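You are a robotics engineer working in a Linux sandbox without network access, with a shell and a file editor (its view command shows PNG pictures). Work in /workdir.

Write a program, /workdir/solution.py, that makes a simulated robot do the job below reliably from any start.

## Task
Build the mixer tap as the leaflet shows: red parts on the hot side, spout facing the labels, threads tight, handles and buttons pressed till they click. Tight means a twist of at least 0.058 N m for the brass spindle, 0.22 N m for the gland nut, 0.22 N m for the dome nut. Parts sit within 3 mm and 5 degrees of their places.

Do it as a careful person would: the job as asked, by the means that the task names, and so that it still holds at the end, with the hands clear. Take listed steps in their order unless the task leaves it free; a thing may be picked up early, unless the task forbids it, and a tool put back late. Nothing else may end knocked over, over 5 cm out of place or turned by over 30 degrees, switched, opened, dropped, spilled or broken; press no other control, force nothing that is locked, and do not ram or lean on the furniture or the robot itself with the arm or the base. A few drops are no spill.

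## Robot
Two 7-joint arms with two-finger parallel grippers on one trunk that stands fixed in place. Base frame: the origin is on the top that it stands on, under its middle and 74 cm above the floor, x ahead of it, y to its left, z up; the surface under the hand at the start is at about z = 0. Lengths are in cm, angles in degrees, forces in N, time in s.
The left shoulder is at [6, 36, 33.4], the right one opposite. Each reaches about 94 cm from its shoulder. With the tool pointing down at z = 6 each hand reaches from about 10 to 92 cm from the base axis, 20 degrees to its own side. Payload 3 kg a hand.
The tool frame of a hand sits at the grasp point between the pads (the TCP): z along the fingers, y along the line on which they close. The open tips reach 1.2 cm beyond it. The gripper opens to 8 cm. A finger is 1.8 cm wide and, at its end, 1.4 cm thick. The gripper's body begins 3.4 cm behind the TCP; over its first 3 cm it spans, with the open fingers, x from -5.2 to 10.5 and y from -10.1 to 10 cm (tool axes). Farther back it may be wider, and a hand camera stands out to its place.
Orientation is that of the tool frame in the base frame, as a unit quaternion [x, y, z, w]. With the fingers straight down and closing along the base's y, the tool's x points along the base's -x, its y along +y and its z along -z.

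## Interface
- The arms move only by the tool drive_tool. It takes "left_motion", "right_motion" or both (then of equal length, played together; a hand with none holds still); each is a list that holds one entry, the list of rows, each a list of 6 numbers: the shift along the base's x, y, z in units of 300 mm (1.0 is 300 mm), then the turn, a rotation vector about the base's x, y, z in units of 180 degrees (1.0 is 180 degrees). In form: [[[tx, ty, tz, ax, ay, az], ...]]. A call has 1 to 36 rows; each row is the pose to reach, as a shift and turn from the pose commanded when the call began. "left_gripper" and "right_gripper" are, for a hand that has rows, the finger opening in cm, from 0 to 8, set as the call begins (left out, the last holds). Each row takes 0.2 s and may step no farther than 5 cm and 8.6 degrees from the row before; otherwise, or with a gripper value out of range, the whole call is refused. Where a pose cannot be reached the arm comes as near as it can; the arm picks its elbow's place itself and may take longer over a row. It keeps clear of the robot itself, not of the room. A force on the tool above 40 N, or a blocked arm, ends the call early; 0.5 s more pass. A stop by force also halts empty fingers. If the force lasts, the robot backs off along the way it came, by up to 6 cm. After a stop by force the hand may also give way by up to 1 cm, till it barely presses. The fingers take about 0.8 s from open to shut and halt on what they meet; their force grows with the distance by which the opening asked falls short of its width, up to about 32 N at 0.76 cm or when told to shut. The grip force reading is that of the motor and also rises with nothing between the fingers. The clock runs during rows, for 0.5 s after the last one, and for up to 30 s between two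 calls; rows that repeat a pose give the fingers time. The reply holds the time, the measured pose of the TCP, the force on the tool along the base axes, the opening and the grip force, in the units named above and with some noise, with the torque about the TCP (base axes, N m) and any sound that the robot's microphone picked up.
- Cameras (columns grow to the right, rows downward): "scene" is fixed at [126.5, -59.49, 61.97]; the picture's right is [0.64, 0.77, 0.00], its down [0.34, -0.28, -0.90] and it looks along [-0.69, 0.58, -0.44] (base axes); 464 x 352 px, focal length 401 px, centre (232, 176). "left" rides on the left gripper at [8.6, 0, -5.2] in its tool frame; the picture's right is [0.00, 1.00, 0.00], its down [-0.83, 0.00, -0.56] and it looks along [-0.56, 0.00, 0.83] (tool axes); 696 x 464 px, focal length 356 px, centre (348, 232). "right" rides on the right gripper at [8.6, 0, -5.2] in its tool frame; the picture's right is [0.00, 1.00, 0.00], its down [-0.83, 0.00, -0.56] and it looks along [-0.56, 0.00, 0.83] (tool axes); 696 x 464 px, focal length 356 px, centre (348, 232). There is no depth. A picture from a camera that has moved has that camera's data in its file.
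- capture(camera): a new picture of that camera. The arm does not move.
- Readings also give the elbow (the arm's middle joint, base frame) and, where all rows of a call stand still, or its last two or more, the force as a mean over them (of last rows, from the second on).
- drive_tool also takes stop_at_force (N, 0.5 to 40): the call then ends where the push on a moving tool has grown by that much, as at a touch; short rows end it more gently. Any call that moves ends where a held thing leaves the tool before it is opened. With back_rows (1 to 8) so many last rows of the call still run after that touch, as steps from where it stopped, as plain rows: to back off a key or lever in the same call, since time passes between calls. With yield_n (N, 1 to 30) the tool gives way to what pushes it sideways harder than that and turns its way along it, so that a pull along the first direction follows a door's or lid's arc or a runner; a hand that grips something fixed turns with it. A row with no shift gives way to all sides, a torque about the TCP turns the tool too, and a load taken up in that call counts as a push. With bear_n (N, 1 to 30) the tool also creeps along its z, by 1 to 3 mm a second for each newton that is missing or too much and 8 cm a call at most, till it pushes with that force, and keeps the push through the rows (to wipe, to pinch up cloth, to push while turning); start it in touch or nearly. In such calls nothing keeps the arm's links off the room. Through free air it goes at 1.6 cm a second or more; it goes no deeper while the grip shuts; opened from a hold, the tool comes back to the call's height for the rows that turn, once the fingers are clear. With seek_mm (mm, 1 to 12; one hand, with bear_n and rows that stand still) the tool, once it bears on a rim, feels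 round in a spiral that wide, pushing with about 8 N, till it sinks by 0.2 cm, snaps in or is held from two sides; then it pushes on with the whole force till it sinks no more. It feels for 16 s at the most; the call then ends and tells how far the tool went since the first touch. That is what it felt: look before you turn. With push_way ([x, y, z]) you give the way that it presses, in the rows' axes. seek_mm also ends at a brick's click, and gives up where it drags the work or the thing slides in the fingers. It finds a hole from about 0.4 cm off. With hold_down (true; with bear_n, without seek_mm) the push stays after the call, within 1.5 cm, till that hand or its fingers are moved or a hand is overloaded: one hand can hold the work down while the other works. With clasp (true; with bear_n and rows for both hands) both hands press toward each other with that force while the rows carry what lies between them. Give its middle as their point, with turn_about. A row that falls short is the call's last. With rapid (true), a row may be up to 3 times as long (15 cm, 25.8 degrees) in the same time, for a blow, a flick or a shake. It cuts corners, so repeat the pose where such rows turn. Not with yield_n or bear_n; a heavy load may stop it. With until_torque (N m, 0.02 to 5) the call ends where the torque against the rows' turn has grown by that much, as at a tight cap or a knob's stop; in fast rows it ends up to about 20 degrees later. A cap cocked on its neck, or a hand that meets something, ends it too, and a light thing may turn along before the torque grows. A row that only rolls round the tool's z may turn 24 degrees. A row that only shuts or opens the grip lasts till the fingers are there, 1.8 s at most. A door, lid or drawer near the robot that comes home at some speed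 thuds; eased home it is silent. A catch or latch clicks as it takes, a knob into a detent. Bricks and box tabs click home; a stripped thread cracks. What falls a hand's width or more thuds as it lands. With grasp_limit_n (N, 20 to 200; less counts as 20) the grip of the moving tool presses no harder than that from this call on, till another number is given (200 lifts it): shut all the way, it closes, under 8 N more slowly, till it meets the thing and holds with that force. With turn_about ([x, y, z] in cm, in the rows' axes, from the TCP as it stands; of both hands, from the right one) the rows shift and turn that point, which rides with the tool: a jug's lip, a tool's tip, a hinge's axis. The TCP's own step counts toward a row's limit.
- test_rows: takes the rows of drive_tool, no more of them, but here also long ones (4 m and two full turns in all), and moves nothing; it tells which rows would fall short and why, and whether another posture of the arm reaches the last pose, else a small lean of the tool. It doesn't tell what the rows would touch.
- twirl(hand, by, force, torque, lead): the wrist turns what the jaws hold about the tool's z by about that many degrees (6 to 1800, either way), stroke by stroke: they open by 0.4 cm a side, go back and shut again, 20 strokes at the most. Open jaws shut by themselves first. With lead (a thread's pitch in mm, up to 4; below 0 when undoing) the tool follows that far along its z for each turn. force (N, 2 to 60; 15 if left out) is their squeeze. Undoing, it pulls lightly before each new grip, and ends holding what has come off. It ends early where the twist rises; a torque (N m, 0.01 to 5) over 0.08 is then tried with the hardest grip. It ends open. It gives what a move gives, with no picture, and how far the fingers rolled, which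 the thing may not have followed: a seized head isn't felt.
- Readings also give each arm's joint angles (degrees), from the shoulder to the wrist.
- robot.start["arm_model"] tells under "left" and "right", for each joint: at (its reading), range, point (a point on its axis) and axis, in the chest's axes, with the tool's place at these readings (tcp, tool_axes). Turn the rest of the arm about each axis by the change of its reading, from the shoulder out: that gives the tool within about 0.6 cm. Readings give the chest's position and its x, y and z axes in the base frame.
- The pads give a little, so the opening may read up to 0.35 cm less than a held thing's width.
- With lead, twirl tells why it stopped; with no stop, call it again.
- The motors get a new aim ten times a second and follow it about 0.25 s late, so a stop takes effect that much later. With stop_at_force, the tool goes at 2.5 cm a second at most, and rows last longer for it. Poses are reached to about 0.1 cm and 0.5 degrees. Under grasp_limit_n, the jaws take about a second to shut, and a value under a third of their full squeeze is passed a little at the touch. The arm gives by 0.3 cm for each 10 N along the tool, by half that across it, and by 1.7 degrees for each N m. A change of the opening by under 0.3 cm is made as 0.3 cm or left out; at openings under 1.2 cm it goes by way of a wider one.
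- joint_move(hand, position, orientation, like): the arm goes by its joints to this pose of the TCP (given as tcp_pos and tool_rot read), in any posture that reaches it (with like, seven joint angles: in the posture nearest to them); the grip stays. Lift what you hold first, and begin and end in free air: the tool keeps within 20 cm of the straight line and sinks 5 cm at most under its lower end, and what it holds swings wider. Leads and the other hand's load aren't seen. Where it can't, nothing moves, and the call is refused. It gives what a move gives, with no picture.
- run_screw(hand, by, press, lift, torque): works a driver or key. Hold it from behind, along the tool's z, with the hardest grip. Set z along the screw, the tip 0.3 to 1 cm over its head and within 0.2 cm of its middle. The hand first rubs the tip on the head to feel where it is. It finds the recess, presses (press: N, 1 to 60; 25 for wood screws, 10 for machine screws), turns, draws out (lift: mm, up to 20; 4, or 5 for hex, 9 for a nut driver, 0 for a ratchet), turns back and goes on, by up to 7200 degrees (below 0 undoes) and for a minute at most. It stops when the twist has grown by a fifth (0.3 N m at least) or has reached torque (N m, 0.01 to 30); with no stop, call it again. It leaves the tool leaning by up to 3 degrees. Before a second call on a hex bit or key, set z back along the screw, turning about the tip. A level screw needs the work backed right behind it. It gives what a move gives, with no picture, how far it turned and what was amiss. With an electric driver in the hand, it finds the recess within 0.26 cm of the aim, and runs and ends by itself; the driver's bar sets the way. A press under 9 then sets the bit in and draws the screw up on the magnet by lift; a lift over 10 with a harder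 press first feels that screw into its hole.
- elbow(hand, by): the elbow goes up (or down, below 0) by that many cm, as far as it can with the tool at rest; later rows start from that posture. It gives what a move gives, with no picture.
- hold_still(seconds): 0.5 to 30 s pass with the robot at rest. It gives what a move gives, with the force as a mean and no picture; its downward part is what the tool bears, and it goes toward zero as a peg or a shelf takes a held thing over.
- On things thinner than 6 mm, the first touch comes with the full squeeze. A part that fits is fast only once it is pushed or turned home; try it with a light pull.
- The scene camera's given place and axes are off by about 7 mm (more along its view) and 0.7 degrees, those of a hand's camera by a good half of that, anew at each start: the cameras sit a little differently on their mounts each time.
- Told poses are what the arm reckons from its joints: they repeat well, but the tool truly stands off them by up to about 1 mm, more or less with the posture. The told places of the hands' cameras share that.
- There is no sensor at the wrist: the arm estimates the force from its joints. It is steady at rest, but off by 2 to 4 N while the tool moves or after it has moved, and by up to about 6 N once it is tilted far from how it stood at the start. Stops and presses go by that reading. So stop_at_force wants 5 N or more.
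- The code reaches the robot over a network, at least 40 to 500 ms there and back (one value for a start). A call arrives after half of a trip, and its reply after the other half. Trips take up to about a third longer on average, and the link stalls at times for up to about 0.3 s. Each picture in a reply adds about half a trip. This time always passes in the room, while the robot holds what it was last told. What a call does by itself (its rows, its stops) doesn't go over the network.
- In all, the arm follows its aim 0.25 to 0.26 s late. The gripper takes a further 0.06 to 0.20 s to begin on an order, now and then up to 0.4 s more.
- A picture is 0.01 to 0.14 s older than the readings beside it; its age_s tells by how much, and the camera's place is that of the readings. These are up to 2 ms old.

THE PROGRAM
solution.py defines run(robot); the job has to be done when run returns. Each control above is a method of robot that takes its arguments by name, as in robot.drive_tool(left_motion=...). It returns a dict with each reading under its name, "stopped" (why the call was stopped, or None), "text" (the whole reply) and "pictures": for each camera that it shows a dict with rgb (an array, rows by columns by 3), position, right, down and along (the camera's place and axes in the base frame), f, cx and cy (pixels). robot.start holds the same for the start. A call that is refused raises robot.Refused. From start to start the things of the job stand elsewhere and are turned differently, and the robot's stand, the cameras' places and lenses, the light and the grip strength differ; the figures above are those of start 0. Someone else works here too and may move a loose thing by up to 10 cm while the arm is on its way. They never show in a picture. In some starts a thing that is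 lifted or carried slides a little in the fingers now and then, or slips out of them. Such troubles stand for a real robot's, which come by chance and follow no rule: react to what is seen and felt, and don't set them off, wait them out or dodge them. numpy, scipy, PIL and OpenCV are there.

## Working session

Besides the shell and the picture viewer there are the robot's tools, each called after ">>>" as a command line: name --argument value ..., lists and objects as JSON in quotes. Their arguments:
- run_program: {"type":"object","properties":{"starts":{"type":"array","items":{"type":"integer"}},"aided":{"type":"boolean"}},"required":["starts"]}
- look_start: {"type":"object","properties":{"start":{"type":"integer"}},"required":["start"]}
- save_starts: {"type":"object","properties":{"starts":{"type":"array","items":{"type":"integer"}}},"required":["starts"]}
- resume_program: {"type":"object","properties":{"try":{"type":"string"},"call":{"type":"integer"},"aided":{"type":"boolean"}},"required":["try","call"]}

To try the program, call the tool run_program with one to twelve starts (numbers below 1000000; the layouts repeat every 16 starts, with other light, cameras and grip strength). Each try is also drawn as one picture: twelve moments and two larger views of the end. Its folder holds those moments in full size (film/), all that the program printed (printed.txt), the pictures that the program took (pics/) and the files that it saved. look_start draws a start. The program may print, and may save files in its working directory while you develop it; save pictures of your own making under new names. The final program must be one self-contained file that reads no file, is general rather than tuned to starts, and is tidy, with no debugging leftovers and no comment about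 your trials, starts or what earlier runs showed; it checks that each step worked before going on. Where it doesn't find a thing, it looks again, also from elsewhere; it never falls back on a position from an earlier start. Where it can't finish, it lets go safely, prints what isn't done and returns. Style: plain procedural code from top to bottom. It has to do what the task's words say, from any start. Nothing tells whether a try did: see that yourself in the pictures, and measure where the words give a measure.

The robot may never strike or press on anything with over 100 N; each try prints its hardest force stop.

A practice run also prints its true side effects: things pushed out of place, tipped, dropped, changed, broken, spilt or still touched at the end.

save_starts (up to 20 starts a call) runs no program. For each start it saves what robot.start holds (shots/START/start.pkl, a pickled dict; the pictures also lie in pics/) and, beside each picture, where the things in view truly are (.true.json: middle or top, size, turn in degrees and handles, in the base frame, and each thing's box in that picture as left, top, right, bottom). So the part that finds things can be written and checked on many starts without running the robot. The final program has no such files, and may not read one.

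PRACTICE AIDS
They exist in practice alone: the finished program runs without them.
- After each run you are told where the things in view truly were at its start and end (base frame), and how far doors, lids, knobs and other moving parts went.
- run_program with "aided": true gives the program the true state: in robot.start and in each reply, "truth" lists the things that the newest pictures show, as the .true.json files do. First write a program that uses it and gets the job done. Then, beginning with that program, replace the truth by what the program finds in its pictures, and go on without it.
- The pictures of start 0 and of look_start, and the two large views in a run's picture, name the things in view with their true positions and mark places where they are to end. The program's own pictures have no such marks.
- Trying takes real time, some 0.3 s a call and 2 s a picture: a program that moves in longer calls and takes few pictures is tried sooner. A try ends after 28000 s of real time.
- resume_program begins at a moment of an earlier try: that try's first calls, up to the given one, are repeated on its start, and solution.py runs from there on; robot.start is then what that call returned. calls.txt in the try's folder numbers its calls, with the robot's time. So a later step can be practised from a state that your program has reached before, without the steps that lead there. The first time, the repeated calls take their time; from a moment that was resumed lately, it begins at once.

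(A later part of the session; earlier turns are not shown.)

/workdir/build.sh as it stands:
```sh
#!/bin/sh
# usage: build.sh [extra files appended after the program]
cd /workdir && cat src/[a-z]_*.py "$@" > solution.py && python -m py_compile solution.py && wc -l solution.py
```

```bash
cd /workdir; cat src/h_steps.py; cat dev/wrap.py dev/drop.py dev/ed.py
```

```text
# ---------------------------------------------------------------- fitting parts

def foot_height(hand):
    return (tcp(hand) + tool(hand) @ held(hand)["p"] - body[hand][0])[2]


def stack_height(site):
    return height_at(widened(obstacle_map(), 0.5), on_body("right", SITES[site]))


def over_site(hand, site, height):
    """The tool's pose that holds its part upright over the site, with its foot at this height."""
    part = held(hand)
    front = heading(body[hand][1][:, 0])
    R = down(front - 45 * SIDE[hand] * (part["kind"] == "seal"))
    R = swing(R @ part["R"][:, 2], UP) @ R
    place = on_body(hand, SITES[site] + UP * height)
    if part["kind"] == "spout":
        R = turn(UP, front - heading(R @ part["R"][:, 0])) @ R
        R = min((turn(UP, off) @ R for off in (0, 15, -15, 30, -30, 45, -45)), key=lambda R: strain(hand, place, R))
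    return place - R @ part["p"], R


def insert(robot, hand, site):
    """Lowers the held part into or onto its site, feeling for the way in where it catches.

    A squashed ring is let go right on top of its site, so that it springs back and falls over it.
    """
    part = held(hand)
    spec = KINDS[part["kind"]]
    hover = stack_height(site) + 1.2
    for _ in range(3):
        travel(robot, hand, *over_site(hand, site, hover))
        check_grip(hand)
        move(robot, hand, *over_site(hand, site, hover - 0.4))
        if is_squashed(hand, part):
            advance(robot, hand, over_site(hand, site, hover - 1.7)[0])
            shift(robot, hand, UP * 0.1)
            return let_go(robot, hand)
        p = over_site(hand, site, spec["seat"] - 0.3)[0]
        if spec["width"] < 3.4:
            p[2] = max(p[2], RIM + TIP + 0.3)
        advance(robot, hand, p)
        if foot_height(hand) > spec["entered"]:
            play(robot, {hand: [aim[hand]] * 3}, bear_n=9, seek_mm=3)
            resync(hand)
        check_grip(hand)
        if foot_height(hand) < spec["entered"]:
            return
    raise Trouble("the %s does not go in" % part["kind"])


def press(robot, hand, way, force):
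    """Pushes straight down, slowly, till the push has grown to this force."""
    goal = aim[hand][0] - UP * (way + 0.035 * force)
    poses = route(hand, [(goal, None)], max(0.1, (way + 0.035 * force) / 19.5))
    if play(robot, {hand: poses}, stop_at_force=force):
        shift(robot, hand, UP * max(0, tcp(hand)[2] - goal[2]))


def feel_top(robot, hand, part, site, least=-0.25):
    """Lets go of the part at the site and lays the fingertips on it; gives how far it stands above its seat."""
    if held(hand):
        let_go(robot, hand)
    spec = KINDS[part["kind"]]
    place, R = on_body(hand, SITES[site] + UP * TIP), down(heading(-aim[hand][1][:, 0]))
    top = spec["seat"] + spec["height"]
    above = place + UP * max(top + 2, stack_height(site) + 1)
    shift(robot, hand, UP * max(0, above[2] - aim[hand][0][2]), step=2.5)
    move(robot, hand, above, R, spec["probe"], grasp_limit_n=200)
    jaws(robot, hand, spec["probe"])
    advance(robot, hand, place + UP * (top - 0.1 if part["kind"] == "seal" else top - 0.5), step=0.4)
    excess = tcp(hand)[2] - place[2] - top
    if excess < least:
        forget(part)
        raise Trouble("the %s is not at its site" % part["kind"])
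    part.update(state="felt", p=on_body("right", SITES[site] + UP * (spec["seat"] + excess)),
                R=turn(UP, heading(part["R"][:, 0])))
    return excess


def twirl(robot, hand, **how):
    """Turns the part; True if that ended at the torque asked for."""
    note(robot.twirl(hand=hand, force=30, **how))
    resync(hand)
    return "rose to the torque" in now["text"]


def straddle(robot, hand, part, site, excess):
    """Brings the open jaws squarely round the part that stands at the site."""
    spec = KINDS[part["kind"]]
    if held(hand):
        let_go(robot, hand)
    else:
        shift(robot, hand, UP * 0.3)
    jaws(robot, hand, spec["width"] + 1.2)
    p = on_body(hand, SITES[site] + UP * (spec["seat"] + spec["grip"] + excess))
    move(robot, hand, p, down(heading(-aim[hand][1][:, 0])), step=0.5, stop_at_force=10)


def screw_home(robot, hand, part, site):
    """Runs the entered part down its thread and tightens it; True if it then is tight on its seat."""
    spec = KINDS[part["kind"]]
    lead, turns, snug, tight = spec["thread"]
    excess = foot_height(hand) - spec["seat"] if held(hand) else feel_top(robot, hand, part, site)
    off_centre = np.linalg.norm((tcp(hand) - on_body(hand, SITES[site]))[:2])
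    square = angle(aim[hand][1][:, 2], -UP) < 2.5 and off_centre < 0.12
    for _ in range(4):
        if not (held(hand) and square):
            straddle(robot, hand, part, site, excess)
        lowest = aim[hand][0][2] - excess - 0.25
        firm = False
        for _ in range(int(turns) + 3):
            firm = twirl(robot, hand, by=400, torque=snug, lead=lead)
            if firm or aim[hand][0][2] < lowest or "nothing" in now["text"]:
                break
        if "nothing" not in now["text"]:
            firm = twirl(robot, hand, by=60, torque=tight) or firm or twirl(robot, hand, by=60, torque=0.88 * snug)
        before, excess = excess, feel_top(robot, hand, part, site)
        if firm and excess < 0.2:
            return True
        if excess > max(before, lead * turns / 10) - 0.15:
            return False
    return False


def click_home(robot, hand, part, site):
    """Presses the entered part till it clicks; True if it then is on its seat."""
    spec = KINDS[part["kind"]]
    if held(hand):
        press(robot, hand, foot_height(hand) - spec["seat"], 30)
    excess = feel_top(robot, hand, part, site)
    for _ in range(2):
        if not heard and excess < spec["entered"] - spec["seat"]:
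            press(robot, hand, excess, 33)
            excess = feel_top(robot, hand, part, site)
    return excess < (0.25 if heard else 0.1)


def slide_home(robot, hand, part, site):
    """Twists the seal over the post's shoulder and pushes it down; True if it reached the post's foot."""
    spec = KINDS["seal"]
    excess = feel_top(robot, hand, part, site, least=0.3)
    if excess > spec["entered"] - spec["seat"]:
        return False
    seated = on_body(hand, SITES[site] + UP * (spec["seat"] + spec["height"] + TIP))
    yaws = heading(body[hand][1][:, 0]) - SIDE[hand] * np.linspace(45, 135, 16)
    for _ in range(6):
        if excess > 3:
            play(robot, {hand: [(aim[hand][0], down(yaw)) for yaw in yaws]}, bear_n=9)
            resync(hand)
            yaws = yaws[::-1]
        excess = tcp(hand)[2] - seated[2] + 0.4
        move(robot, hand, seated + UP * excess, down(yaws[0]))
        press(robot, hand, excess, 28)
        excess = tcp(hand)[2] - seated[2]
        part["p"][2] = spec["seat"] + excess
        if excess < 0.25:
            break
    return excess < 0.4


def fit_part(robot, kind, site):
    hand = fetch(robot, kind, site)
    part, spec = held(hand), KINDS[kind]
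    heard.clear()
    try:
        insert(robot, hand, site)
    except Trouble:
        # What slips out right over its site may have fallen into place.
        if gap(hand) > 0.1 or np.linalg.norm((tcp(hand) - on_body(hand, SITES[site]))[:2]) > 1:
            raise
        if feel_top(robot, hand, part, site, least=-0.1) > spec["entered"] - spec["seat"]:
            raise
    if "thread" in spec:
        done = screw_home(robot, hand, part, site)
    elif kind == "handle" or "button" in kind:
        done = click_home(robot, hand, part, site)
    elif kind == "seal":
        done = slide_home(robot, hand, part, site)
    else:
        if kind == "spout" and held(hand):
            press(robot, hand, foot_height(hand) - spec["seat"], 15)
        done = feel_top(robot, hand, part, site) < (0.45 if kind == "spout" else 0.2)
    shift(robot, hand, UP * 2, step=1)
    if not done:
        raise Trouble("the %s is not on its seat" % kind)
    part["state"] = "fitted"
    bumps.clear()


def spout_heading(robot, hand):
    """Looks how far the spout is turned away from the labels, anticlockwise."""
    part = next(part for part in parts if part["kind"] == "spout")
    shape, front = KINDS["spout"]["shape"], heading(body[hand][1][:, 0])
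    p = on_body(hand, UP * KINDS["spout"]["seat"])
    views = close_views(robot, hand, part, front - 90 * SIDE[hand])
    R = max((turn(UP, front + off) for off in np.arange(-90, 90, 1.5)),
            key=lambda R: match(views, shape, None, p, R, np.zeros((1, 3)))[0][0])
    tube = heading(fit(views, shape, p, R, [0.03, 0.03, 0.03, 0.3, 1, 2], p)[1][:, 0])
    part["R"] = turn(UP, tube)
    return wrap(tube - front)


def nearer_hand(robot):
    """The hand that is nearer to the tap; the other one makes room."""
    hand = min(SIDE, key=lambda hand: abs(aim[hand][0][1] - body[hand][0][1]))
    park(robot, OTHER[hand])
    return hand


def aim_spout(robot, wanted=1.0, near=0.8):
    """Swivels the spout till it faces the labels; wanted allows for the nut dragging it clockwise."""
    hand = nearer_hand(robot)
    p, front = on_body(hand, UP * KINDS["spout"]["seat"]), heading(body[hand][1][:, 0])
    for tolerance in (near, 1, 1.3, 2, 3):
        off = spout_heading(robot, hand)
        if abs(off - wanted) < tolerance:
            return
        yaws = front + np.linspace(off, wanted, int(abs(off - wanted) / 2) + 4)
        arc = [(p + turn(UP, yaw) @ [8, 0, 3], down(yaw)) for yaw in yaws]
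        travel(robot, hand, arc[0][0] + UP * 3, arc[0][1], 3)
        advance(robot, hand, arc[0][0], step=0.4)
        jaws(robot, hand, 0, 20)
        play(robot, {hand: arc}, stop_at_force=12)
        let_go(robot, hand)
        shift(robot, hand, UP * 3, step=1)
    raise Trouble("the spout does not face the labels")


def check_spout(robot):
    """If tightening has dragged the spout round, slackens the nut, aims the spout anew and tightens again."""
    hand, nut = nearer_hand(robot), next(part for part in parts if part["kind"] == "dome nut")
    above = on_body(hand, UP * (POST + 5)), down(heading(body[hand][1][:, 0]))
    wanted = 1.0
    for tolerance in (2.4, 2.6, 4.5):
        if nut["state"] != "fitted":
            travel(robot, hand, *above)
            if not screw_home(robot, hand, nut, "post"):
                raise Trouble("the dome nut is not on its seat")
            nut["state"] = "fitted"
            shift(robot, hand, UP * 2, step=1)
        off = spout_heading(robot, hand)
        if abs(off) < tolerance:
            return
        travel(robot, hand, *above)
        straddle(robot, hand, nut, "post", 0)
        nut["state"] = "felt"
        twirl(robot, hand, by=-90)
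        jaws(robot, hand, KINDS["dome nut"]["width"] + 1.2)
        shift(robot, hand, UP * 3, step=1)
        wanted = np.clip(wanted - off, -2, 6)
        aim_spout(robot, wanted)
    raise Trouble("the spout does not face the labels")


def persist(robot, step, *args):
    """Does a step, and after a mishap tidies up and does it again."""
    began = now["t"]
    for attempt in range(8):
        try:
            if attempt:
                free_hands(robot)
            return step(robot, *args)
        except (Trouble, robot.Refused) as trouble:
            last = trouble
            if "to be seen" in str(trouble) or now["t"] > began + PATIENCE:
                break
    raise Trouble(last)


def withdraw(robot):
    free_hands(robot)
    for hand in SIDE:
        park(robot, hand)


def run(robot):
    add_shapes()
    note(robot.start)
    todo = list(STEPS)
    try:
        get_bearings(robot)
        while todo:
            persist(robot, fit_part, *todo[0])
            if todo[0][0] in ("spout", "dome nut"):
                persist(robot, aim_spout if todo[0][0] == "spout" else check_spout)
            todo.pop(0)
        persist(robot, aim_spout, 0, 2.8)
    except (Trouble, robot.Refused) as trouble:
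        left = ", ".join("%s (%s)" % step for step in todo) or "aiming the spout"
        print("Stopped: %s. Not done: %s." % (trouble, left))
    try:
        if body:
            persist(robot, withdraw)
    except Trouble as trouble:
        print("The hands are not back in their places: %s." % trouble)


# ================= development wrapper (not part of the program)
import time as _time, pickle as _pickle, traceback as _tb, functools as _ft
_CAP = [2700, 700]; _L = []; _M = dict(n=0, truth={}, views=[], depth=0)
_NAME = {'swivel spout':'spout','fluted handle':'handle','gland nut':'gland nut','spout seal':'seal','dome nut':'dome nut','brass spindle':'spindle','red jumper valve':'red valve','black jumper valve':'black valve','brass washer':'washer','cone packing':'packing','red index button':'red button','blue index button':'blue button'}
def _log(*a):
    _L.append(' '.join(x if isinstance(x, str) else np.array2string(np.asarray(x, float), precision=2, suppress_small=True, separator=',', max_line_width=999) for x in a))
def _save():
    open('log.txt', 'w').write('\n'.join(_L) + '\n'); _pickle.dump(_M['views'], open('views.pkl', 'wb'))
class _Robot:
    def __init__(s, r): s.r = r; s.start = r.start; s.Refused = r.Refused
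    def __getattr__(s, name):
        def call(**kw):
            if now.get('t', 0) > _CAP[0] or _time.process_time() > _CAP[1]: raise KeyboardInterrupt('dev cap')
            r = getattr(s.r, name)(**kw); _M['n'] += 1
            t = r.get('truth')
            if t: _M['truth'] = t['things'] if isinstance(t, dict) else t
            if name != 'capture':
                hs = [h for h in SIDE if h + '_motion' in kw or kw.get('hand') == h]
                opts = ' '.join('%s=%s' % (k, round(v, 3) if isinstance(v, float) else v) for k, v in kw.items() if 'motion' not in k and k != 'hand')
                extra = ' | '.join(l[:130] for l in r['text'].split('\n') if not l.startswith(('t:', 'left_', 'right_', 'chest', 'left joints', 'right joints', 'stops so far')))
                h = hs[0] if hs else 'left'
                R = Rotation.from_quat(r[h + '_tool_rot']).as_matrix()
                _log('    #%d t%.0f' % (_M['n'], r['t']), name[:5], '+'.join(x[0] for x in hs), opts, r[h + '_tcp_pos'], 'yaw %.0f lean %.0f' % (heading(-(swing(R[:, 2], -UP) @ R)[:, 0]), angle(R[:, 2], -UP)), 'F', np.round(r[h + '_force']), 'gap %.2f' % r[h + '_finger_gap'], extra)
            return r
        return call
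def _true(kind, c):
    d = [(np.linalg.norm(np.subtract(q['centre'], c)), q) for q in _M['truth'] if _NAME.get(q['name']) == kind and 'centre' in q]
    if not d: return ''
    q = min(d, key=lambda x: x[0])[1]
    return 'TRUE-mine %s tilt %s' % (np.round(np.subtract(q['centre'], c), 2).tolist(), q.get('tilt'))
def _desc(part):
    p, R = part['p'], part['R']
    if part['state'] in SIDE: p, R = tcp(part['state']) + tool(part['state']) @ p, tool(part['state']) @ R
    c = p + R @ ([6.4, 0, 1.6] if part['kind'] == 'spout' else [0, 0, KINDS[part['kind']]['height'] / 2])
    return '%s %s tilt %.0f hd %.0f sc %.2f %s' % (part['kind'], np.round(p, 2).tolist(), angle(R[:, 2], UP), heading(R[:, 0 if part['kind'] == 'spout' else 2]), part['score'], _true(part['kind'], c))
def _wrap(name, after):
    f = globals()[name]
    @_ft.wraps(f)
    def g(*a, **k):
        try: r = f(*a, **k)
        except Trouble as e:
            if name in ('fit_part', 'aim_spout', 'check_spout', 'free_hands', 'get_bearings'): _log('!! TROUBLE', name, str(e)); _M.setdefault('tr', []).append('#%d %s' % (_M['n'], e)); _save()
            raise
        after(r, *a, **k); return r
    globals()[name] = g
def _copy(): return [dict(p) for p in parts]
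_wrap('look', lambda r, robot, hand, d: _M['views'].append(dict(n=_M['n'], hand=hand, d=d, gap=gap(hand), tcp=tcp(hand), mounts=dict(mounts), body=dict(body), leaflet=dict(leaflet), parts=_copy(), truth=_M['truth'])))
_wrap('calibrate', lambda r, hand, *a: _log('CAL', hand, str(r), body[hand][0], Rotation.from_matrix(body[hand][1]).as_rotvec(degrees=True), mounts[hand]))
_wrap('find_leaflet', lambda r, *a: _log('LEAFLET', str(r), leaflet['foot'], heading(leaflet['R'][:, 0])))
_wrap('find_parts', lambda r, *a: [_log('FOUND', _desc(p).split(' TRUE')[0]) for p in parts if p['state'] == 'loose'] + [_log('SCORES', ' '.join('%s%.2f' % (p['kind'][:3], p['score']) for p in parts if p['state'] == 'loose'), 'MISSING', str([k for k in KINDS if missing(k)]), 'cpu %.0f' % _time.process_time())])
_wrap('locate', lambda r, robot, hand, part, yaw: _log('  LOCATE #%d' % _M['n'], str(r), _desc(part)))
def _inhand(r, robot, hand, *a):
    import sys
    if held(hand) and sys._getframe(2).f_code.co_name in ('insert', 'hand_over'):
        look(robot, hand, 11); _log('  INHAND #%d' % _M['n'], 0, held(hand)['p'], held(hand)['R'][:, 2], _desc(held(hand)))
_wrap('travel', _inhand)
_wrap('pick', lambda r, robot, hand, part: _log('  PICK', hand, r, 'cost %.0f' % _M['cost'], 'gap %.2f' % gap(hand), part['p'], part['R'][:, 2]))
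_wrap('insert', lambda r, robot, hand, site: _log('  IN', held(hand)['kind'], 'foot %.2f' % foot_height(hand)) if held(hand) else _log('  RELEASED'))
_wrap('feel_top', lambda r, robot, hand, part, site, **k: _log('  FEEL', part['kind'], hand, '%.2f' % r))
_wrap('fit_part', lambda r, robot, kind, site: (_log('DONE', kind, site, 't%.0f #%d cpu %.0f' % (now['t'], _M['n'], _time.process_time())), _save()))
_wrap('spout_heading', lambda r, robot, hand: _log('SPOUT #%d %.2f' % (_M['n'], r), str([(q['centre'], q['yaw']) for q in _M['truth'] if q['name'] == 'swivel spout'])))
_wrap('hindrance', lambda r, part: r and _log('  HINDRANCE', r['kind'], 'for', part['kind']))
_wrap('set_down', lambda r, robot, hand: _log('  SETDOWN #%d' % _M['n'], tcp(hand)))
_wrap('best_grasp', lambda r, hand, part, *a: _M.update(cost=r[0]))
_wrap('check_spout', lambda r, robot: None)
_run = run
def run(robot):
    t0 = _time.time()
    try: _run(_Robot(robot))
    except KeyboardInterrupt: print('dev cap')
    except Exception: _log(_tb.format_exc()); print(_tb.format_exc()[-600:])
    print('troubles', len(_M.get('tr', [])), _M.get('tr', [])[:3])
    print('end t%.0f calls %d cpu %.0f real %.0f fitted %d' % (now['t'], _M['n'], _time.process_time(), _time.time() - t0, sum(p['state'] == 'fitted' for p in parts)))
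    _save()


# ================= development: lets parts fall on purpose, to practise picking them up again
_D = dict(rng=None, due=None)
_plain = _Robot.__getattr__
def _getattr(s, name):
    call = _plain(s, name)
    if name != 'drive_tool': return call
    def drive(**kw):
        hand = next((h for h in SIDE if h + '_motion' in kw and held(h)), None)
        if not hand or _D['due'] is None or 'stop_at_force' in kw or 'bear_n' in kw: return call(**kw)
        rows = np.array(kw[hand + '_motion'][0]); way = np.cumsum(np.linalg.norm(np.diff(np.vstack([[0] * 3, rows[:, :3]]), axis=0), axis=1)) * 30
        if way[-1] < _D['due'] or len(rows) < 2:
            _D['due'] -= way[-1] if len(rows) > 1 else 0; return call(**kw)
        k = int(np.argmax(way >= _D['due'])); _D['due'] = None
        call(**{hand + '_motion': [rows[:k + 1].tolist()]})
        rest = [[*(r[:3] - rows[k, :3]), *((Rotation.from_rotvec(r[3:] * np.pi) * Rotation.from_rotvec(rows[k, 3:] * np.pi).inv()).as_rotvec() / np.pi)] for r in rows[min(k + 1, len(rows) - 1):k + 3]]
        r = call(**{hand + '_motion': [rest], hand + '_gripper': min(8, max(gap(hand), KINDS[held(hand)['kind']]['width'] if 'squashed' in KINDS[held(hand)['kind']] else 0) + 1.0)})
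        _log('  DROP #%d' % _M['n'], held(hand)['kind'], r[hand + '_tcp_pos'])
        r = dict(call(**{hand + '_motion': [[[0] * 6]], hand + '_gripper': 0}))
        r['stopped'] = 'the held thing left the tool'
        return r
    return drive
_Robot.__getattr__ = _getattr
_persist, _dead = persist, set()
def persist(robot, step, *args):
    if _D['rng'] is None: _D['rng'] = np.random.default_rng(int(robot.start['pictures']['scene']['rgb'].sum()))
    site = args[1] if step is fit_part else 'post'
    if step is not withdraw and site in _dead: return
    _D['due'] = (_D['rng'].uniform(4, 16) if _D['rng'].random() < 0.75 else _D['rng'].uniform(16, 40)) if step is fit_part and _D['rng'].random() < P_DROP * (1.8 if site == 'post' else 1) else None
    try: return _persist(robot, step, *args)
    except Trouble as e:
        _log('!! GAVE UP', str(args), str(e)); print('GAVE UP', args, e); _dead.add(site); _D['due'] = None
        try: free_hands(robot)
        except Trouble: pass
P_DROP = 0.25; _CAP[:] = 3300, 900

_heading = spout_heading
def spout_heading(robot, hand):
    import sys
    off = _heading(robot, hand)
    if sys._getframe(1).f_code.co_name == 'check_spout' and not _D.get('faked'):
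        _D['faked'] = True
        if _D['rng'].random() < 0.4: _log('FAKE drag'); return -2.45
    if sys._getframe(1).f_code.co_name == 'aim_spout' and sys._getframe(1).f_locals['near'] > 2 and not _D.get('faked2'):
        _D['faked2'] = True
        if _D['rng'].random() < 0.4: _log('FAKE knock'); return off + 3.5
    return off
    
def sub(f,old,new,count=1):
    f='/workdir/src/'+f; s=open(f).read(); assert old in s,(f,old); open(f,'w').write(s.replace(old,new) if count==0 else s.replace(old,new,count))
def between(f,a,b,new):
    f='/workdir/src/'+f; s=open(f).read(); i=s.index(a); j=s.index(b,i) if b else len(s); open(f,'w').write(s[:i]+new+s[j:])
A,B,C,D,E,F,G,H='a_head.py b_motion.py c_vision.py d_scene.py e_clear.py f_look.py g_handle.py h_steps.py'.split()
```

```bash
cd /workdir; ./build.sh; ls runs | tail -40; cat dev/L.py; for r in 026_65 026_66; do echo == $r; python dev/L.py $r | awk '/DONE gland nut cold/{f=1} f{print} /DONE seal/{exit}' | cut -c1-230 | head -70; done
```

```text
1515 solution.py
023_start52
023_start53
023_start54
023_start55
023_start56
023_start57
023_start58
023_start60
023_start61
024_start49
024_start50
024_start52
024_start53
024_start54
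024_start55
025_start49
025_start50
025_start52
025_start53
025_start55
026_start64
026_start65
026_start66
026_start67
026_start68
026_start70
026_start73
026_start75
026_start76
026_start77
026_start78
026_start79
027_start64
027_start65
027_start66
027_start70
027_start75
027_start76
027_start78
027_start79
"""L.py RUN [from to]: high-level lines, or all lines between two call numbers"""
import sys,re,glob
f=glob.glob('/workdir/runs/'+sys.argv[1].replace('_','_start')+'/log.txt')[0]
a,b=(int(sys.argv[2]),int(sys.argv[3])) if len(sys.argv)>3 else (None,None)
n=0
for l in open(f):
    l=l.rstrip(); m=re.match(r'    #(\d+) ',l)
    if m: n=int(m.group(1))
    if a is None and (m or l.startswith('FOUND')): continue
    if a is not None and not a<=n<=b: continue
    l=re.sub(r'stopped in row (\d+) \(\w+ hand\): the force on the tool changed.*',r'STOP\1',l)
    l=re.sub(r'(left|right)_gripper','g',l).replace('grasp_limit_n=200 ','').replace('grasp_limit_n','lim').replace('stop_at_force','saf').replace('drive ','').replace('-0.,','0,').replace('-0.]','0]').replace('.,',',').replace('.]',']').replace('fingers rolled: ','rolled ').replace('stopped: the twist at the wrist rose to the torque asked for','TORQUE').replace('TRUE-mine','T-m')
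    l=re.sub(r'\s*,\s*',',',l); l=re.sub(r' +',' ',l).replace('[ ','[').replace(' ]',']').replace(' yaw ',' y').replace(' lean ',' l').replace(' F [',' F[').replace(' gap ',' gap')
    print(l.strip()[:200])
== 026_65
DONE gland nut cold t898 #290 cpu 123
LOCATE #296 True seal [66.96,-34.93,1.93] tilt 0 hd 102 sc 0.99 T-m [0.04,-0.07,0.02] tilt 0
PICK right fit cost 6 gap1.77 [0.02,0.,1.2] [0,0,-1]
!! TROUBLE fit_part the seal slipped in the fingers
SCORES han0.98 han0.93 spo0.89 dom1.08 red1.17 blu1.09 sea0.97 MISSING [] cpu 127
LOCATE #328 True seal [62.68,-26.33,0.87] tilt 0 hd -132 sc 0.93 T-m [0.02,0.03,0.08] tilt 0
PICK right fit cost 6 gap1.76 [0.11,0.,1.28] [0,0,-1]
INHAND #335 0. [0.11,0.,1.28] [0,0,-1] seal [50.49,-0.9,11.99] tilt 0 hd 176 sc 0.93 T-m [0.01,0.0,0.06] tilt 0
RELEASED
FEEL seal right 4.12
DONE seal post t990 #353 cpu 128
== 026_66
DONE gland nut cold t934 #289 cpu 91
LOCATE #295 True seal [67.01,-39.89,1.95] tilt 0 hd -149 sc 0.87 T-m [-0.01,-0.11,0.0] tilt 0
!! TROUBLE fit_part the seal did not come free
LOCATE #308 True seal [67.0,-39.85,1.95] tilt 0 hd 77 sc 0.87 T-m [0.0,-0.15,0.0] tilt 0
!! TROUBLE fit_part the seal did not come free
LOCATE #321 True seal [66.94,-39.97,1.95] tilt 0 hd -75 sc 0.90 T-m [0.06,-0.03,0.0] tilt 0
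!! TROUBLE fit_part the seal did not come free
LOCATE #334 True seal [66.91,-39.86,1.95] tilt 0 hd 59 sc 0.93 T-m [-0.01,-0.14,0.0] tilt 0
PICK right fit cost 6 gap1.92 [0.04,0.,1.2] [0,0,-1]
INHAND #340 0. [0.04,0.,1.2] [0,0,-1] seal [50.51,-6.04,11.84] tilt 0 hd 22 sc 0.93 T-m [0.09,0.14,0.11] tilt 1
RELEASED
FEEL seal right 4.20
DONE seal post t1058 #360 cpu 95
```

```bash
cd /workdir; python dev/L.py 026_66 296 362; echo; python dev/L.py 026_70 | awk '/DONE gland nut cold/{f=1} f{print} /DONE seal/{exit}'; cat dev/x4.py | head -80
```

```text
#296 t950 r g=4.6 [66.96,-39.89,5.52] y-0 l0 F[-2,1,0] gap4.59
#297 t952 r saf=6 [67.02,-39.93,2.46] y-0 l0 F[1,-1,0] gap4.59
#298 t954 r lim=20 g=0.0 [67.02,-39.93,2.46] y-0 l0 F[1,-1,0] gap3.51
#299 t955 r saf=10 [67.09,-39.91,3.17] y-0 l0 F[-1,0,4] gap2.34 STOP3
#300 t957 r saf=15 [67.08,-39.98,3.15] y-0 l0 F[0,0,2] gap2.07 STOP2
#301 t958 r g=3.7 [67.,-39.96,3.13] y-0 l0 F[0,0,2] gap3.69
#302 t960 r g=4.89 [67.05,-39.84,3.01] y-0 l0 F[0,0,2] gap4.89
!! TROUBLE fit_part the seal did not come free
#303 t961 r g=6.09 [67.06,-39.84,3.02] y-0 l0 F[-1,0,2] gap6.09
#304 t962 r [66.98,-39.89,7.07] y-0 l0 F[1,0,1] gap6.09
#305 t966 r g=8.0 [67.07,-39.04,11.81] y-90 l0 F[1,0,2] gap7.98
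#307 t969 r g=8.0 [66.12,-40.01,11.8] y0 l0 F[0,1,2] gap7.98
LOCATE #308 True seal [67.0,-39.85,1.95] tilt 0 hd 77 sc 0.87 T-m [0.0,-0.15,0.0] tilt 0
#309 t972 r g=4.6 [66.98,-39.84,5.45] y0 l0 F[0,2,0] gap4.59
#310 t974 r saf=6 [66.98,-39.91,2.47] y0 l0 F[0,2,1] gap4.59
#311 t975 r lim=20 g=0.0 [66.99,-39.91,2.48] y0 l0 F[0,2,1] gap3.51
#312 t977 r saf=10 [66.97,-39.99,2.73] y0 l0 F[-2,-1,1] gap3.00 STOP2
#313 t978 r saf=15 [66.97,-39.99,2.71] y0 l0 F[-4,0,8] gap3.00
#314 t980 r g=3.7 [66.98,-39.99,2.7] y0 l0 F[-1,2,1] gap3.69
#315 t981 r g=4.89 [66.98,-39.99,2.7] y0 l0 F[-1,2,2] gap4.89
!! TROUBLE fit_part the seal did not come free
#316 t982 r g=6.09 [66.98,-39.99,2.7] y0 l0 F[-1,2,2] gap6.09
#317 t983 r [66.95,-39.82,6.41] y0 l0 F[1,3,0] gap6.09
#318 t987 r g=8.0 [66.94,-39.05,11.34] y-90 l0 F[1,1,1] gap7.98
#320 t990 r g=8.0 [66.01,-40.,11.27] y0 l0 F[0,2,2] gap7.98
LOCATE #321 True seal [66.94,-39.97,1.95] tilt 0 hd -75 sc 0.90 T-m [0.06,-0.03,0.0] tilt 0
#322 t993 r g=4.6 [66.96,-39.98,5.5] y-0 l0 F[2,0,3] gap4.59
#323 t995 r saf=6 [66.94,-40.01,2.45] y-0 l0 F[2,1,2] gap4.59
#324 t996 r lim=20 g=0.0 [66.93,-40.,2.43] y-0 l0 F[2,1,2] gap3.51
#325 t998 r saf=10 [66.93,-40.,2.72] y-0 l0 F[0,1,2] gap3.00 STOP3
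#326 t999 r saf=15 [66.93,-40.,2.7] y-0 l0 F[-3,2,8] gap2.97
#327 t1000 r g=3.7 [66.93,-39.99,2.67] y-0 l0 F[1,2,1] gap3.75
#328 t1001 r g=4.95 [66.93,-39.99,2.67] y-0 l0 F[1,2,1] gap4.95
!! TROUBLE fit_part the seal did not come free
#329 t1002 r g=6.15 [66.94,-39.96,2.66] y-0 l0 F[1,2,1] gap6.15
#330 t1004 r [66.94,-40.01,6.42] y-0 l0 F[1,2,1] gap6.15
#331 t1007 r g=8.0 [66.93,-39.13,11.19] y-90 l0 F[0,1,-1] gap7.95
#333 t1011 r g=8.0 [65.98,-40.,11.16] y0 l0 F[1,0,3] gap7.95
LOCATE #334 True seal [66.91,-39.86,1.95] tilt 0 hd 59 sc 0.93 T-m [-0.01,-0.14,0.0] tilt 0
#335 t1013 r g=4.6 [66.95,-39.91,5.29] y0 l0 F[0,2,2] gap4.56
#336 t1015 r saf=6 [66.96,-39.86,2.35] y0 l0 F[0,1,2] gap4.56
#337 t1017 r lim=20 g=0.0 [66.95,-39.87,2.36] y0 l0 F[0,1,3] gap3.54
#338 t1019 r saf=10 [66.91,-39.89,4.73] y0 l0 F[0,3,2] gap1.92
PICK right fit cost 6 gap1.92 [0.04,0.,1.2] [0,0,-1]
#339 t1023 r [50.54,-6.01,13.04] y45 l0 F[-1,2,1] gap1.80
INHAND #340 0. [0.04,0.,1.2] [0,0,-1] seal [50.51,-6.04,11.84] tilt 0 hd 22 sc 0.93 T-m [0.09,0.14,0.11] tilt 1
#341 t1024 r [50.55,-5.95,12.6] y45 l0 F[0,3,1] gap1.80
#342 t1026 r saf=6 [50.58,-5.93,11.85] y45 l0 F[0,3,2] gap1.83 STOP6
#343 t1027 r saf=6 [50.59,-5.93,11.85] y45 l0 F[-1,2,2] gap1.83 STOP3
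#344 t1028 r [50.6,-5.91,11.95] y45 l0 F[0,3,1] gap1.83
#345 t1029 r g=3.7 [50.61,-5.91,11.94] y45 l0 F[0,3,1] gap3.72
#346 t1030 r g=4.92 [50.61,-5.91,11.94] y45 l0 F[0,3,1] gap4.92
RELEASED
#347 t1031 r [50.52,-5.98,13.33] y45 l0 F[0,3,0] gap4.92
#348 t1033 r g=2.5 [50.5,-5.99,13.4] y45 l0 F[0,3,0] gap2.52
#349 t1034 r g=2.5 [50.5,-5.99,13.4] y45 l0 F[0,3,0] gap2.52
#350 t1036 r saf=6 [50.38,-5.87,12.07] y45 l0 F[-1,4,2] gap2.55 STOP5
#351 t1037 r saf=6 [50.44,-5.88,11.96] y45 l0 F[-2,4,2] gap2.55 STOP2
#352 t1038 r saf=6 [50.38,-5.94,11.75] y45 l0 F[-1,3,1] gap2.52 STOP3
#353 t1039 r saf=6 [50.43,-5.96,11.52] y45 l0 F[-2,4,0] gap2.55 STOP3
FEEL seal right 4.20
#354 t1044 r bear_n=9 [50.48,-6.15,10.98] y135 l1 F[-8,-6,16] gap2.37
#355 t1045 r [50.54,-5.99,10.99] y135 l0 F[-2,0,2] gap2.52
#356 t1047 r saf=28 [50.6,-5.83,10.73] y134 l0 F[0,0,0] gap2.55 STOP6
#357 t1051 r bear_n=9 [50.83,-5.91,9.59] y45 l0 F[5,0,7] gap2.73
#358 t1052 r [50.64,-6.05,9.7] y45 l0 F[9,0,1] gap2.70
#359 t1056 r saf=28 [50.55,-6.1,7.39] y45 l0 F[-2,0,1] gap2.73 STOP20
#360 t1058 r [50.49,-6.04,9.32] y45 l0 F[-1,1,0] gap2.55
DONE seal post t1058 #360 cpu 95
#361 t1060 r g=8.0 [61.94,-19.11,15.33] y104 l0 F[0,3,3] gap7.98

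DONE gland nut cold t926 #289 cpu 120
LOCATE #295 True seal [67.0,-39.9,1.95] tilt 0 hd 83 sc 0.91 T-m [-0.0,-0.1,0.0] tilt 0
!! TROUBLE fit_part the seal did not come free
LOCATE #308 True seal [67.34,-39.94,1.88] tilt 14 hd 17 sc 0.71 T-m [-0.0,0.02,0.18] tilt 15
!! TROUBLE fit_part the seal did not come free
LOCATE #321 True seal [67.73,-39.8,1.75] tilt 31 hd 19 sc 0.72 T-m [0.05,0.06,0.14] tilt 32
PICK right shift cost 21 gap1.86 [-0.19,0.,0.66] [0.34,-0.,-0.94]
SETDOWN #333 [59.44,-29.98,6.3]
LOCATE #337 True seal [59.18,-29.92,0.86] tilt 0 hd -82 sc 0.97 T-m [0.02,0.02,0.09] tilt 0
PICK right fit cost 5 gap1.83 [0.02,-0.,1.27] [0,0,-1]
INHAND #344 0. [0.02,-0.,1.27] [0,0,-1] seal [50.44,-6.01,11.91] tilt 0 hd 3 sc 0.97 T-m [0.06,0.01,0.04] tilt 0
RELEASED
FEEL seal right 4.19
DONE seal post t1062 #362 cpu 124


LOG = []
def say(*a):
    LOG.append(' '.join(x if isinstance(x, str) else np.array2string(np.asarray(x, float), precision=2, suppress_small=True, separator=',') for x in a))
def tru(robot, name, near):
    t = robot.capture(camera='right')['truth']; t = t['things'] if isinstance(t, dict) else t
    return min((q for q in t if name in q['name']), key=lambda q: np.linalg.norm(np.subtract(q['centre'], near)), default=dict(centre=[0, 0, 0], tilt=-1))
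def run(robot):
    try: go(robot)
    finally: open('log.txt', 'w').write('\n'.join(LOG) + '\n')
def go(robot):
    add_shapes(); note(robot.start); h = 'right'
    for k in SIDE: resync(k)
    t = robot.start['truth']; t = t['things'] if isinstance(t, dict) else t
    b = next(q for q in t if 'seal' in q['name']); Y0 = b['centre'][1] + 34
    rng = np.random.default_rng(int(robot.start['pictures']['scene']['rgb'].sum()))
    move(robot, 'left', [50, 40, 35])
    G = lambda: now[h + '_grasp_force']
    def over(p, grip=None):
        play(robot, {h: route(h, [(aim[h][0] * [1, 1, 0] + UP * 14, None)] * 2 + [(p * [1, 1, 0] + UP * 14, down(0))] * 2 + [(p + UP * 4, down(0))], 3.5)}, {h: grip})
    def up(z, step, **o):
        n = 0
        while n < 3 and not move(robot, h, aim[h][0] * [1, 1, 0] + UP * z, step=step, **o): n += 1
        return n
    def seen(name):
        q = tru(robot, name, tcp(h)); return np.subtract(q['centre'], tcp(h)), q['tilt'], np.array(q['centre'])
    s = np.array([67, Y0 - 34, 1.95]); over(s, 4.6)
    def raise_(by):
        goal = aim[h][0] + UP * by; log = ''
        for _ in range(3):
            if move(robot, h, goal, step=0.4, stop_at_force=10): break
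            log += 'L' if 'left the tool' in str(now['stopped']) else 'F'
            if log[-1] == 'F': break
        return log or '-'
    V = [(z, w) for z in (2.2, 2.45) for w in (3.2, 3.3, 3.4)]
    order = [V[k] for k in rng.permutation(len(V))] + [(2.2, 3.3)] * 3
    for k, (z, w) in enumerate(order):
        advance(robot, h, s * [1, 1, 0] + UP * z + [*rng.normal(0, 0.07, 2), 0], step=0.5); g0 = jaws(robot, h, w, 20); f0 = G()
        n = raise_(2.0); g1, f1 = gap(h), G(); g2 = jaws(robot, h, 0, 20)
        d, tilt, c = seen('seal')
        say('A z %.2f w %.2f: g0 %.2f/%.0fN %s g1 %.2f/%.1fN g2 %.2f below %.2f tilt %d' % (z, w, g0, f0, n, g1, f1, g2, -d[2], tilt), d[:2])
        if k >= 5 and d[2] > -1.5 and g2 < 2.3: break
        if d[2] > -1.6: advance(robot, h, s + UP * (0.3 - d[2]) - d * [1, 1, 0], step=0.5)
        jaws(robot, h, 4.6); d, tilt, c = seen('seal')
        if c[2] > 2.3 and np.linalg.norm((c - s)[:2]) < 0.6:
            move(robot, h, s + UP * 3.5, step=1); jaws(robot, h, 2.3); advance(robot, h, s + UP * 1.5); move(robot, h, s + UP * 3, step=1); jaws(robot, h, 4.6); d, tilt, c = seen('seal')
        if tilt > 20 or np.linalg.norm((c - s)[:2]) > 0.5: say('off the stand', c); return
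    P = np.array([50.5, Y0, 0])
    up(15, 3); move(robot, h, P + UP * 15, down(45), step=3.5)
    for k in range(9):
        m = int(rng.integers(3)); size = rng.choice([0.15, 0.25, 0.35]); off = turn(UP, rng.uniform(0, 360))[:, 0] * size
        d0 = seen('seal')[0]
        if d0[2] < -1.7 or gap(h) < 1: say('lost'); return
        q = P + off - d0 * [1, 1, 0]
        move(robot, h, q + UP * 12.8, step=1); advance(robot, h, q + UP * 11.0); z0 = tcp(h)[2]; d0, _, c0 = seen('seal')
        if m != 2: shift(robot, h, UP * 0.1)
        for w in ((3.7,), (2.3, 2.8, 3.3, 3.7), (2.6,))[m]: jaws(robot, h, w)
        if m == 2: move(robot, h, q + UP * 11.0, step=0.25, stop_at_force=6); jaws(robot, h, 3.7)
        jaws(robot, h, 4.9); d, tilt, c = seen('seal')
        say('R m%d' % m, 'off', (c0 - P) @ down(45) * [1, 1, 0], 'touch %.2f below %.2f -> z %.2f tilt %d' % (z0, -d0[2], c[2], tilt), (c - P)[:2])
        if np.linalg.norm((c - P)[:2]) > 1.2 or c[2] < 9 or tilt > 35: break
        move(robot, h, c + UP * 0.3, step=1); jaws(robot, h, 2.6 if c[2] > 9.6 else 3.3, 20); raise_(2.0); jaws(robot, h, 0, 20); up(13.5, 1)
```

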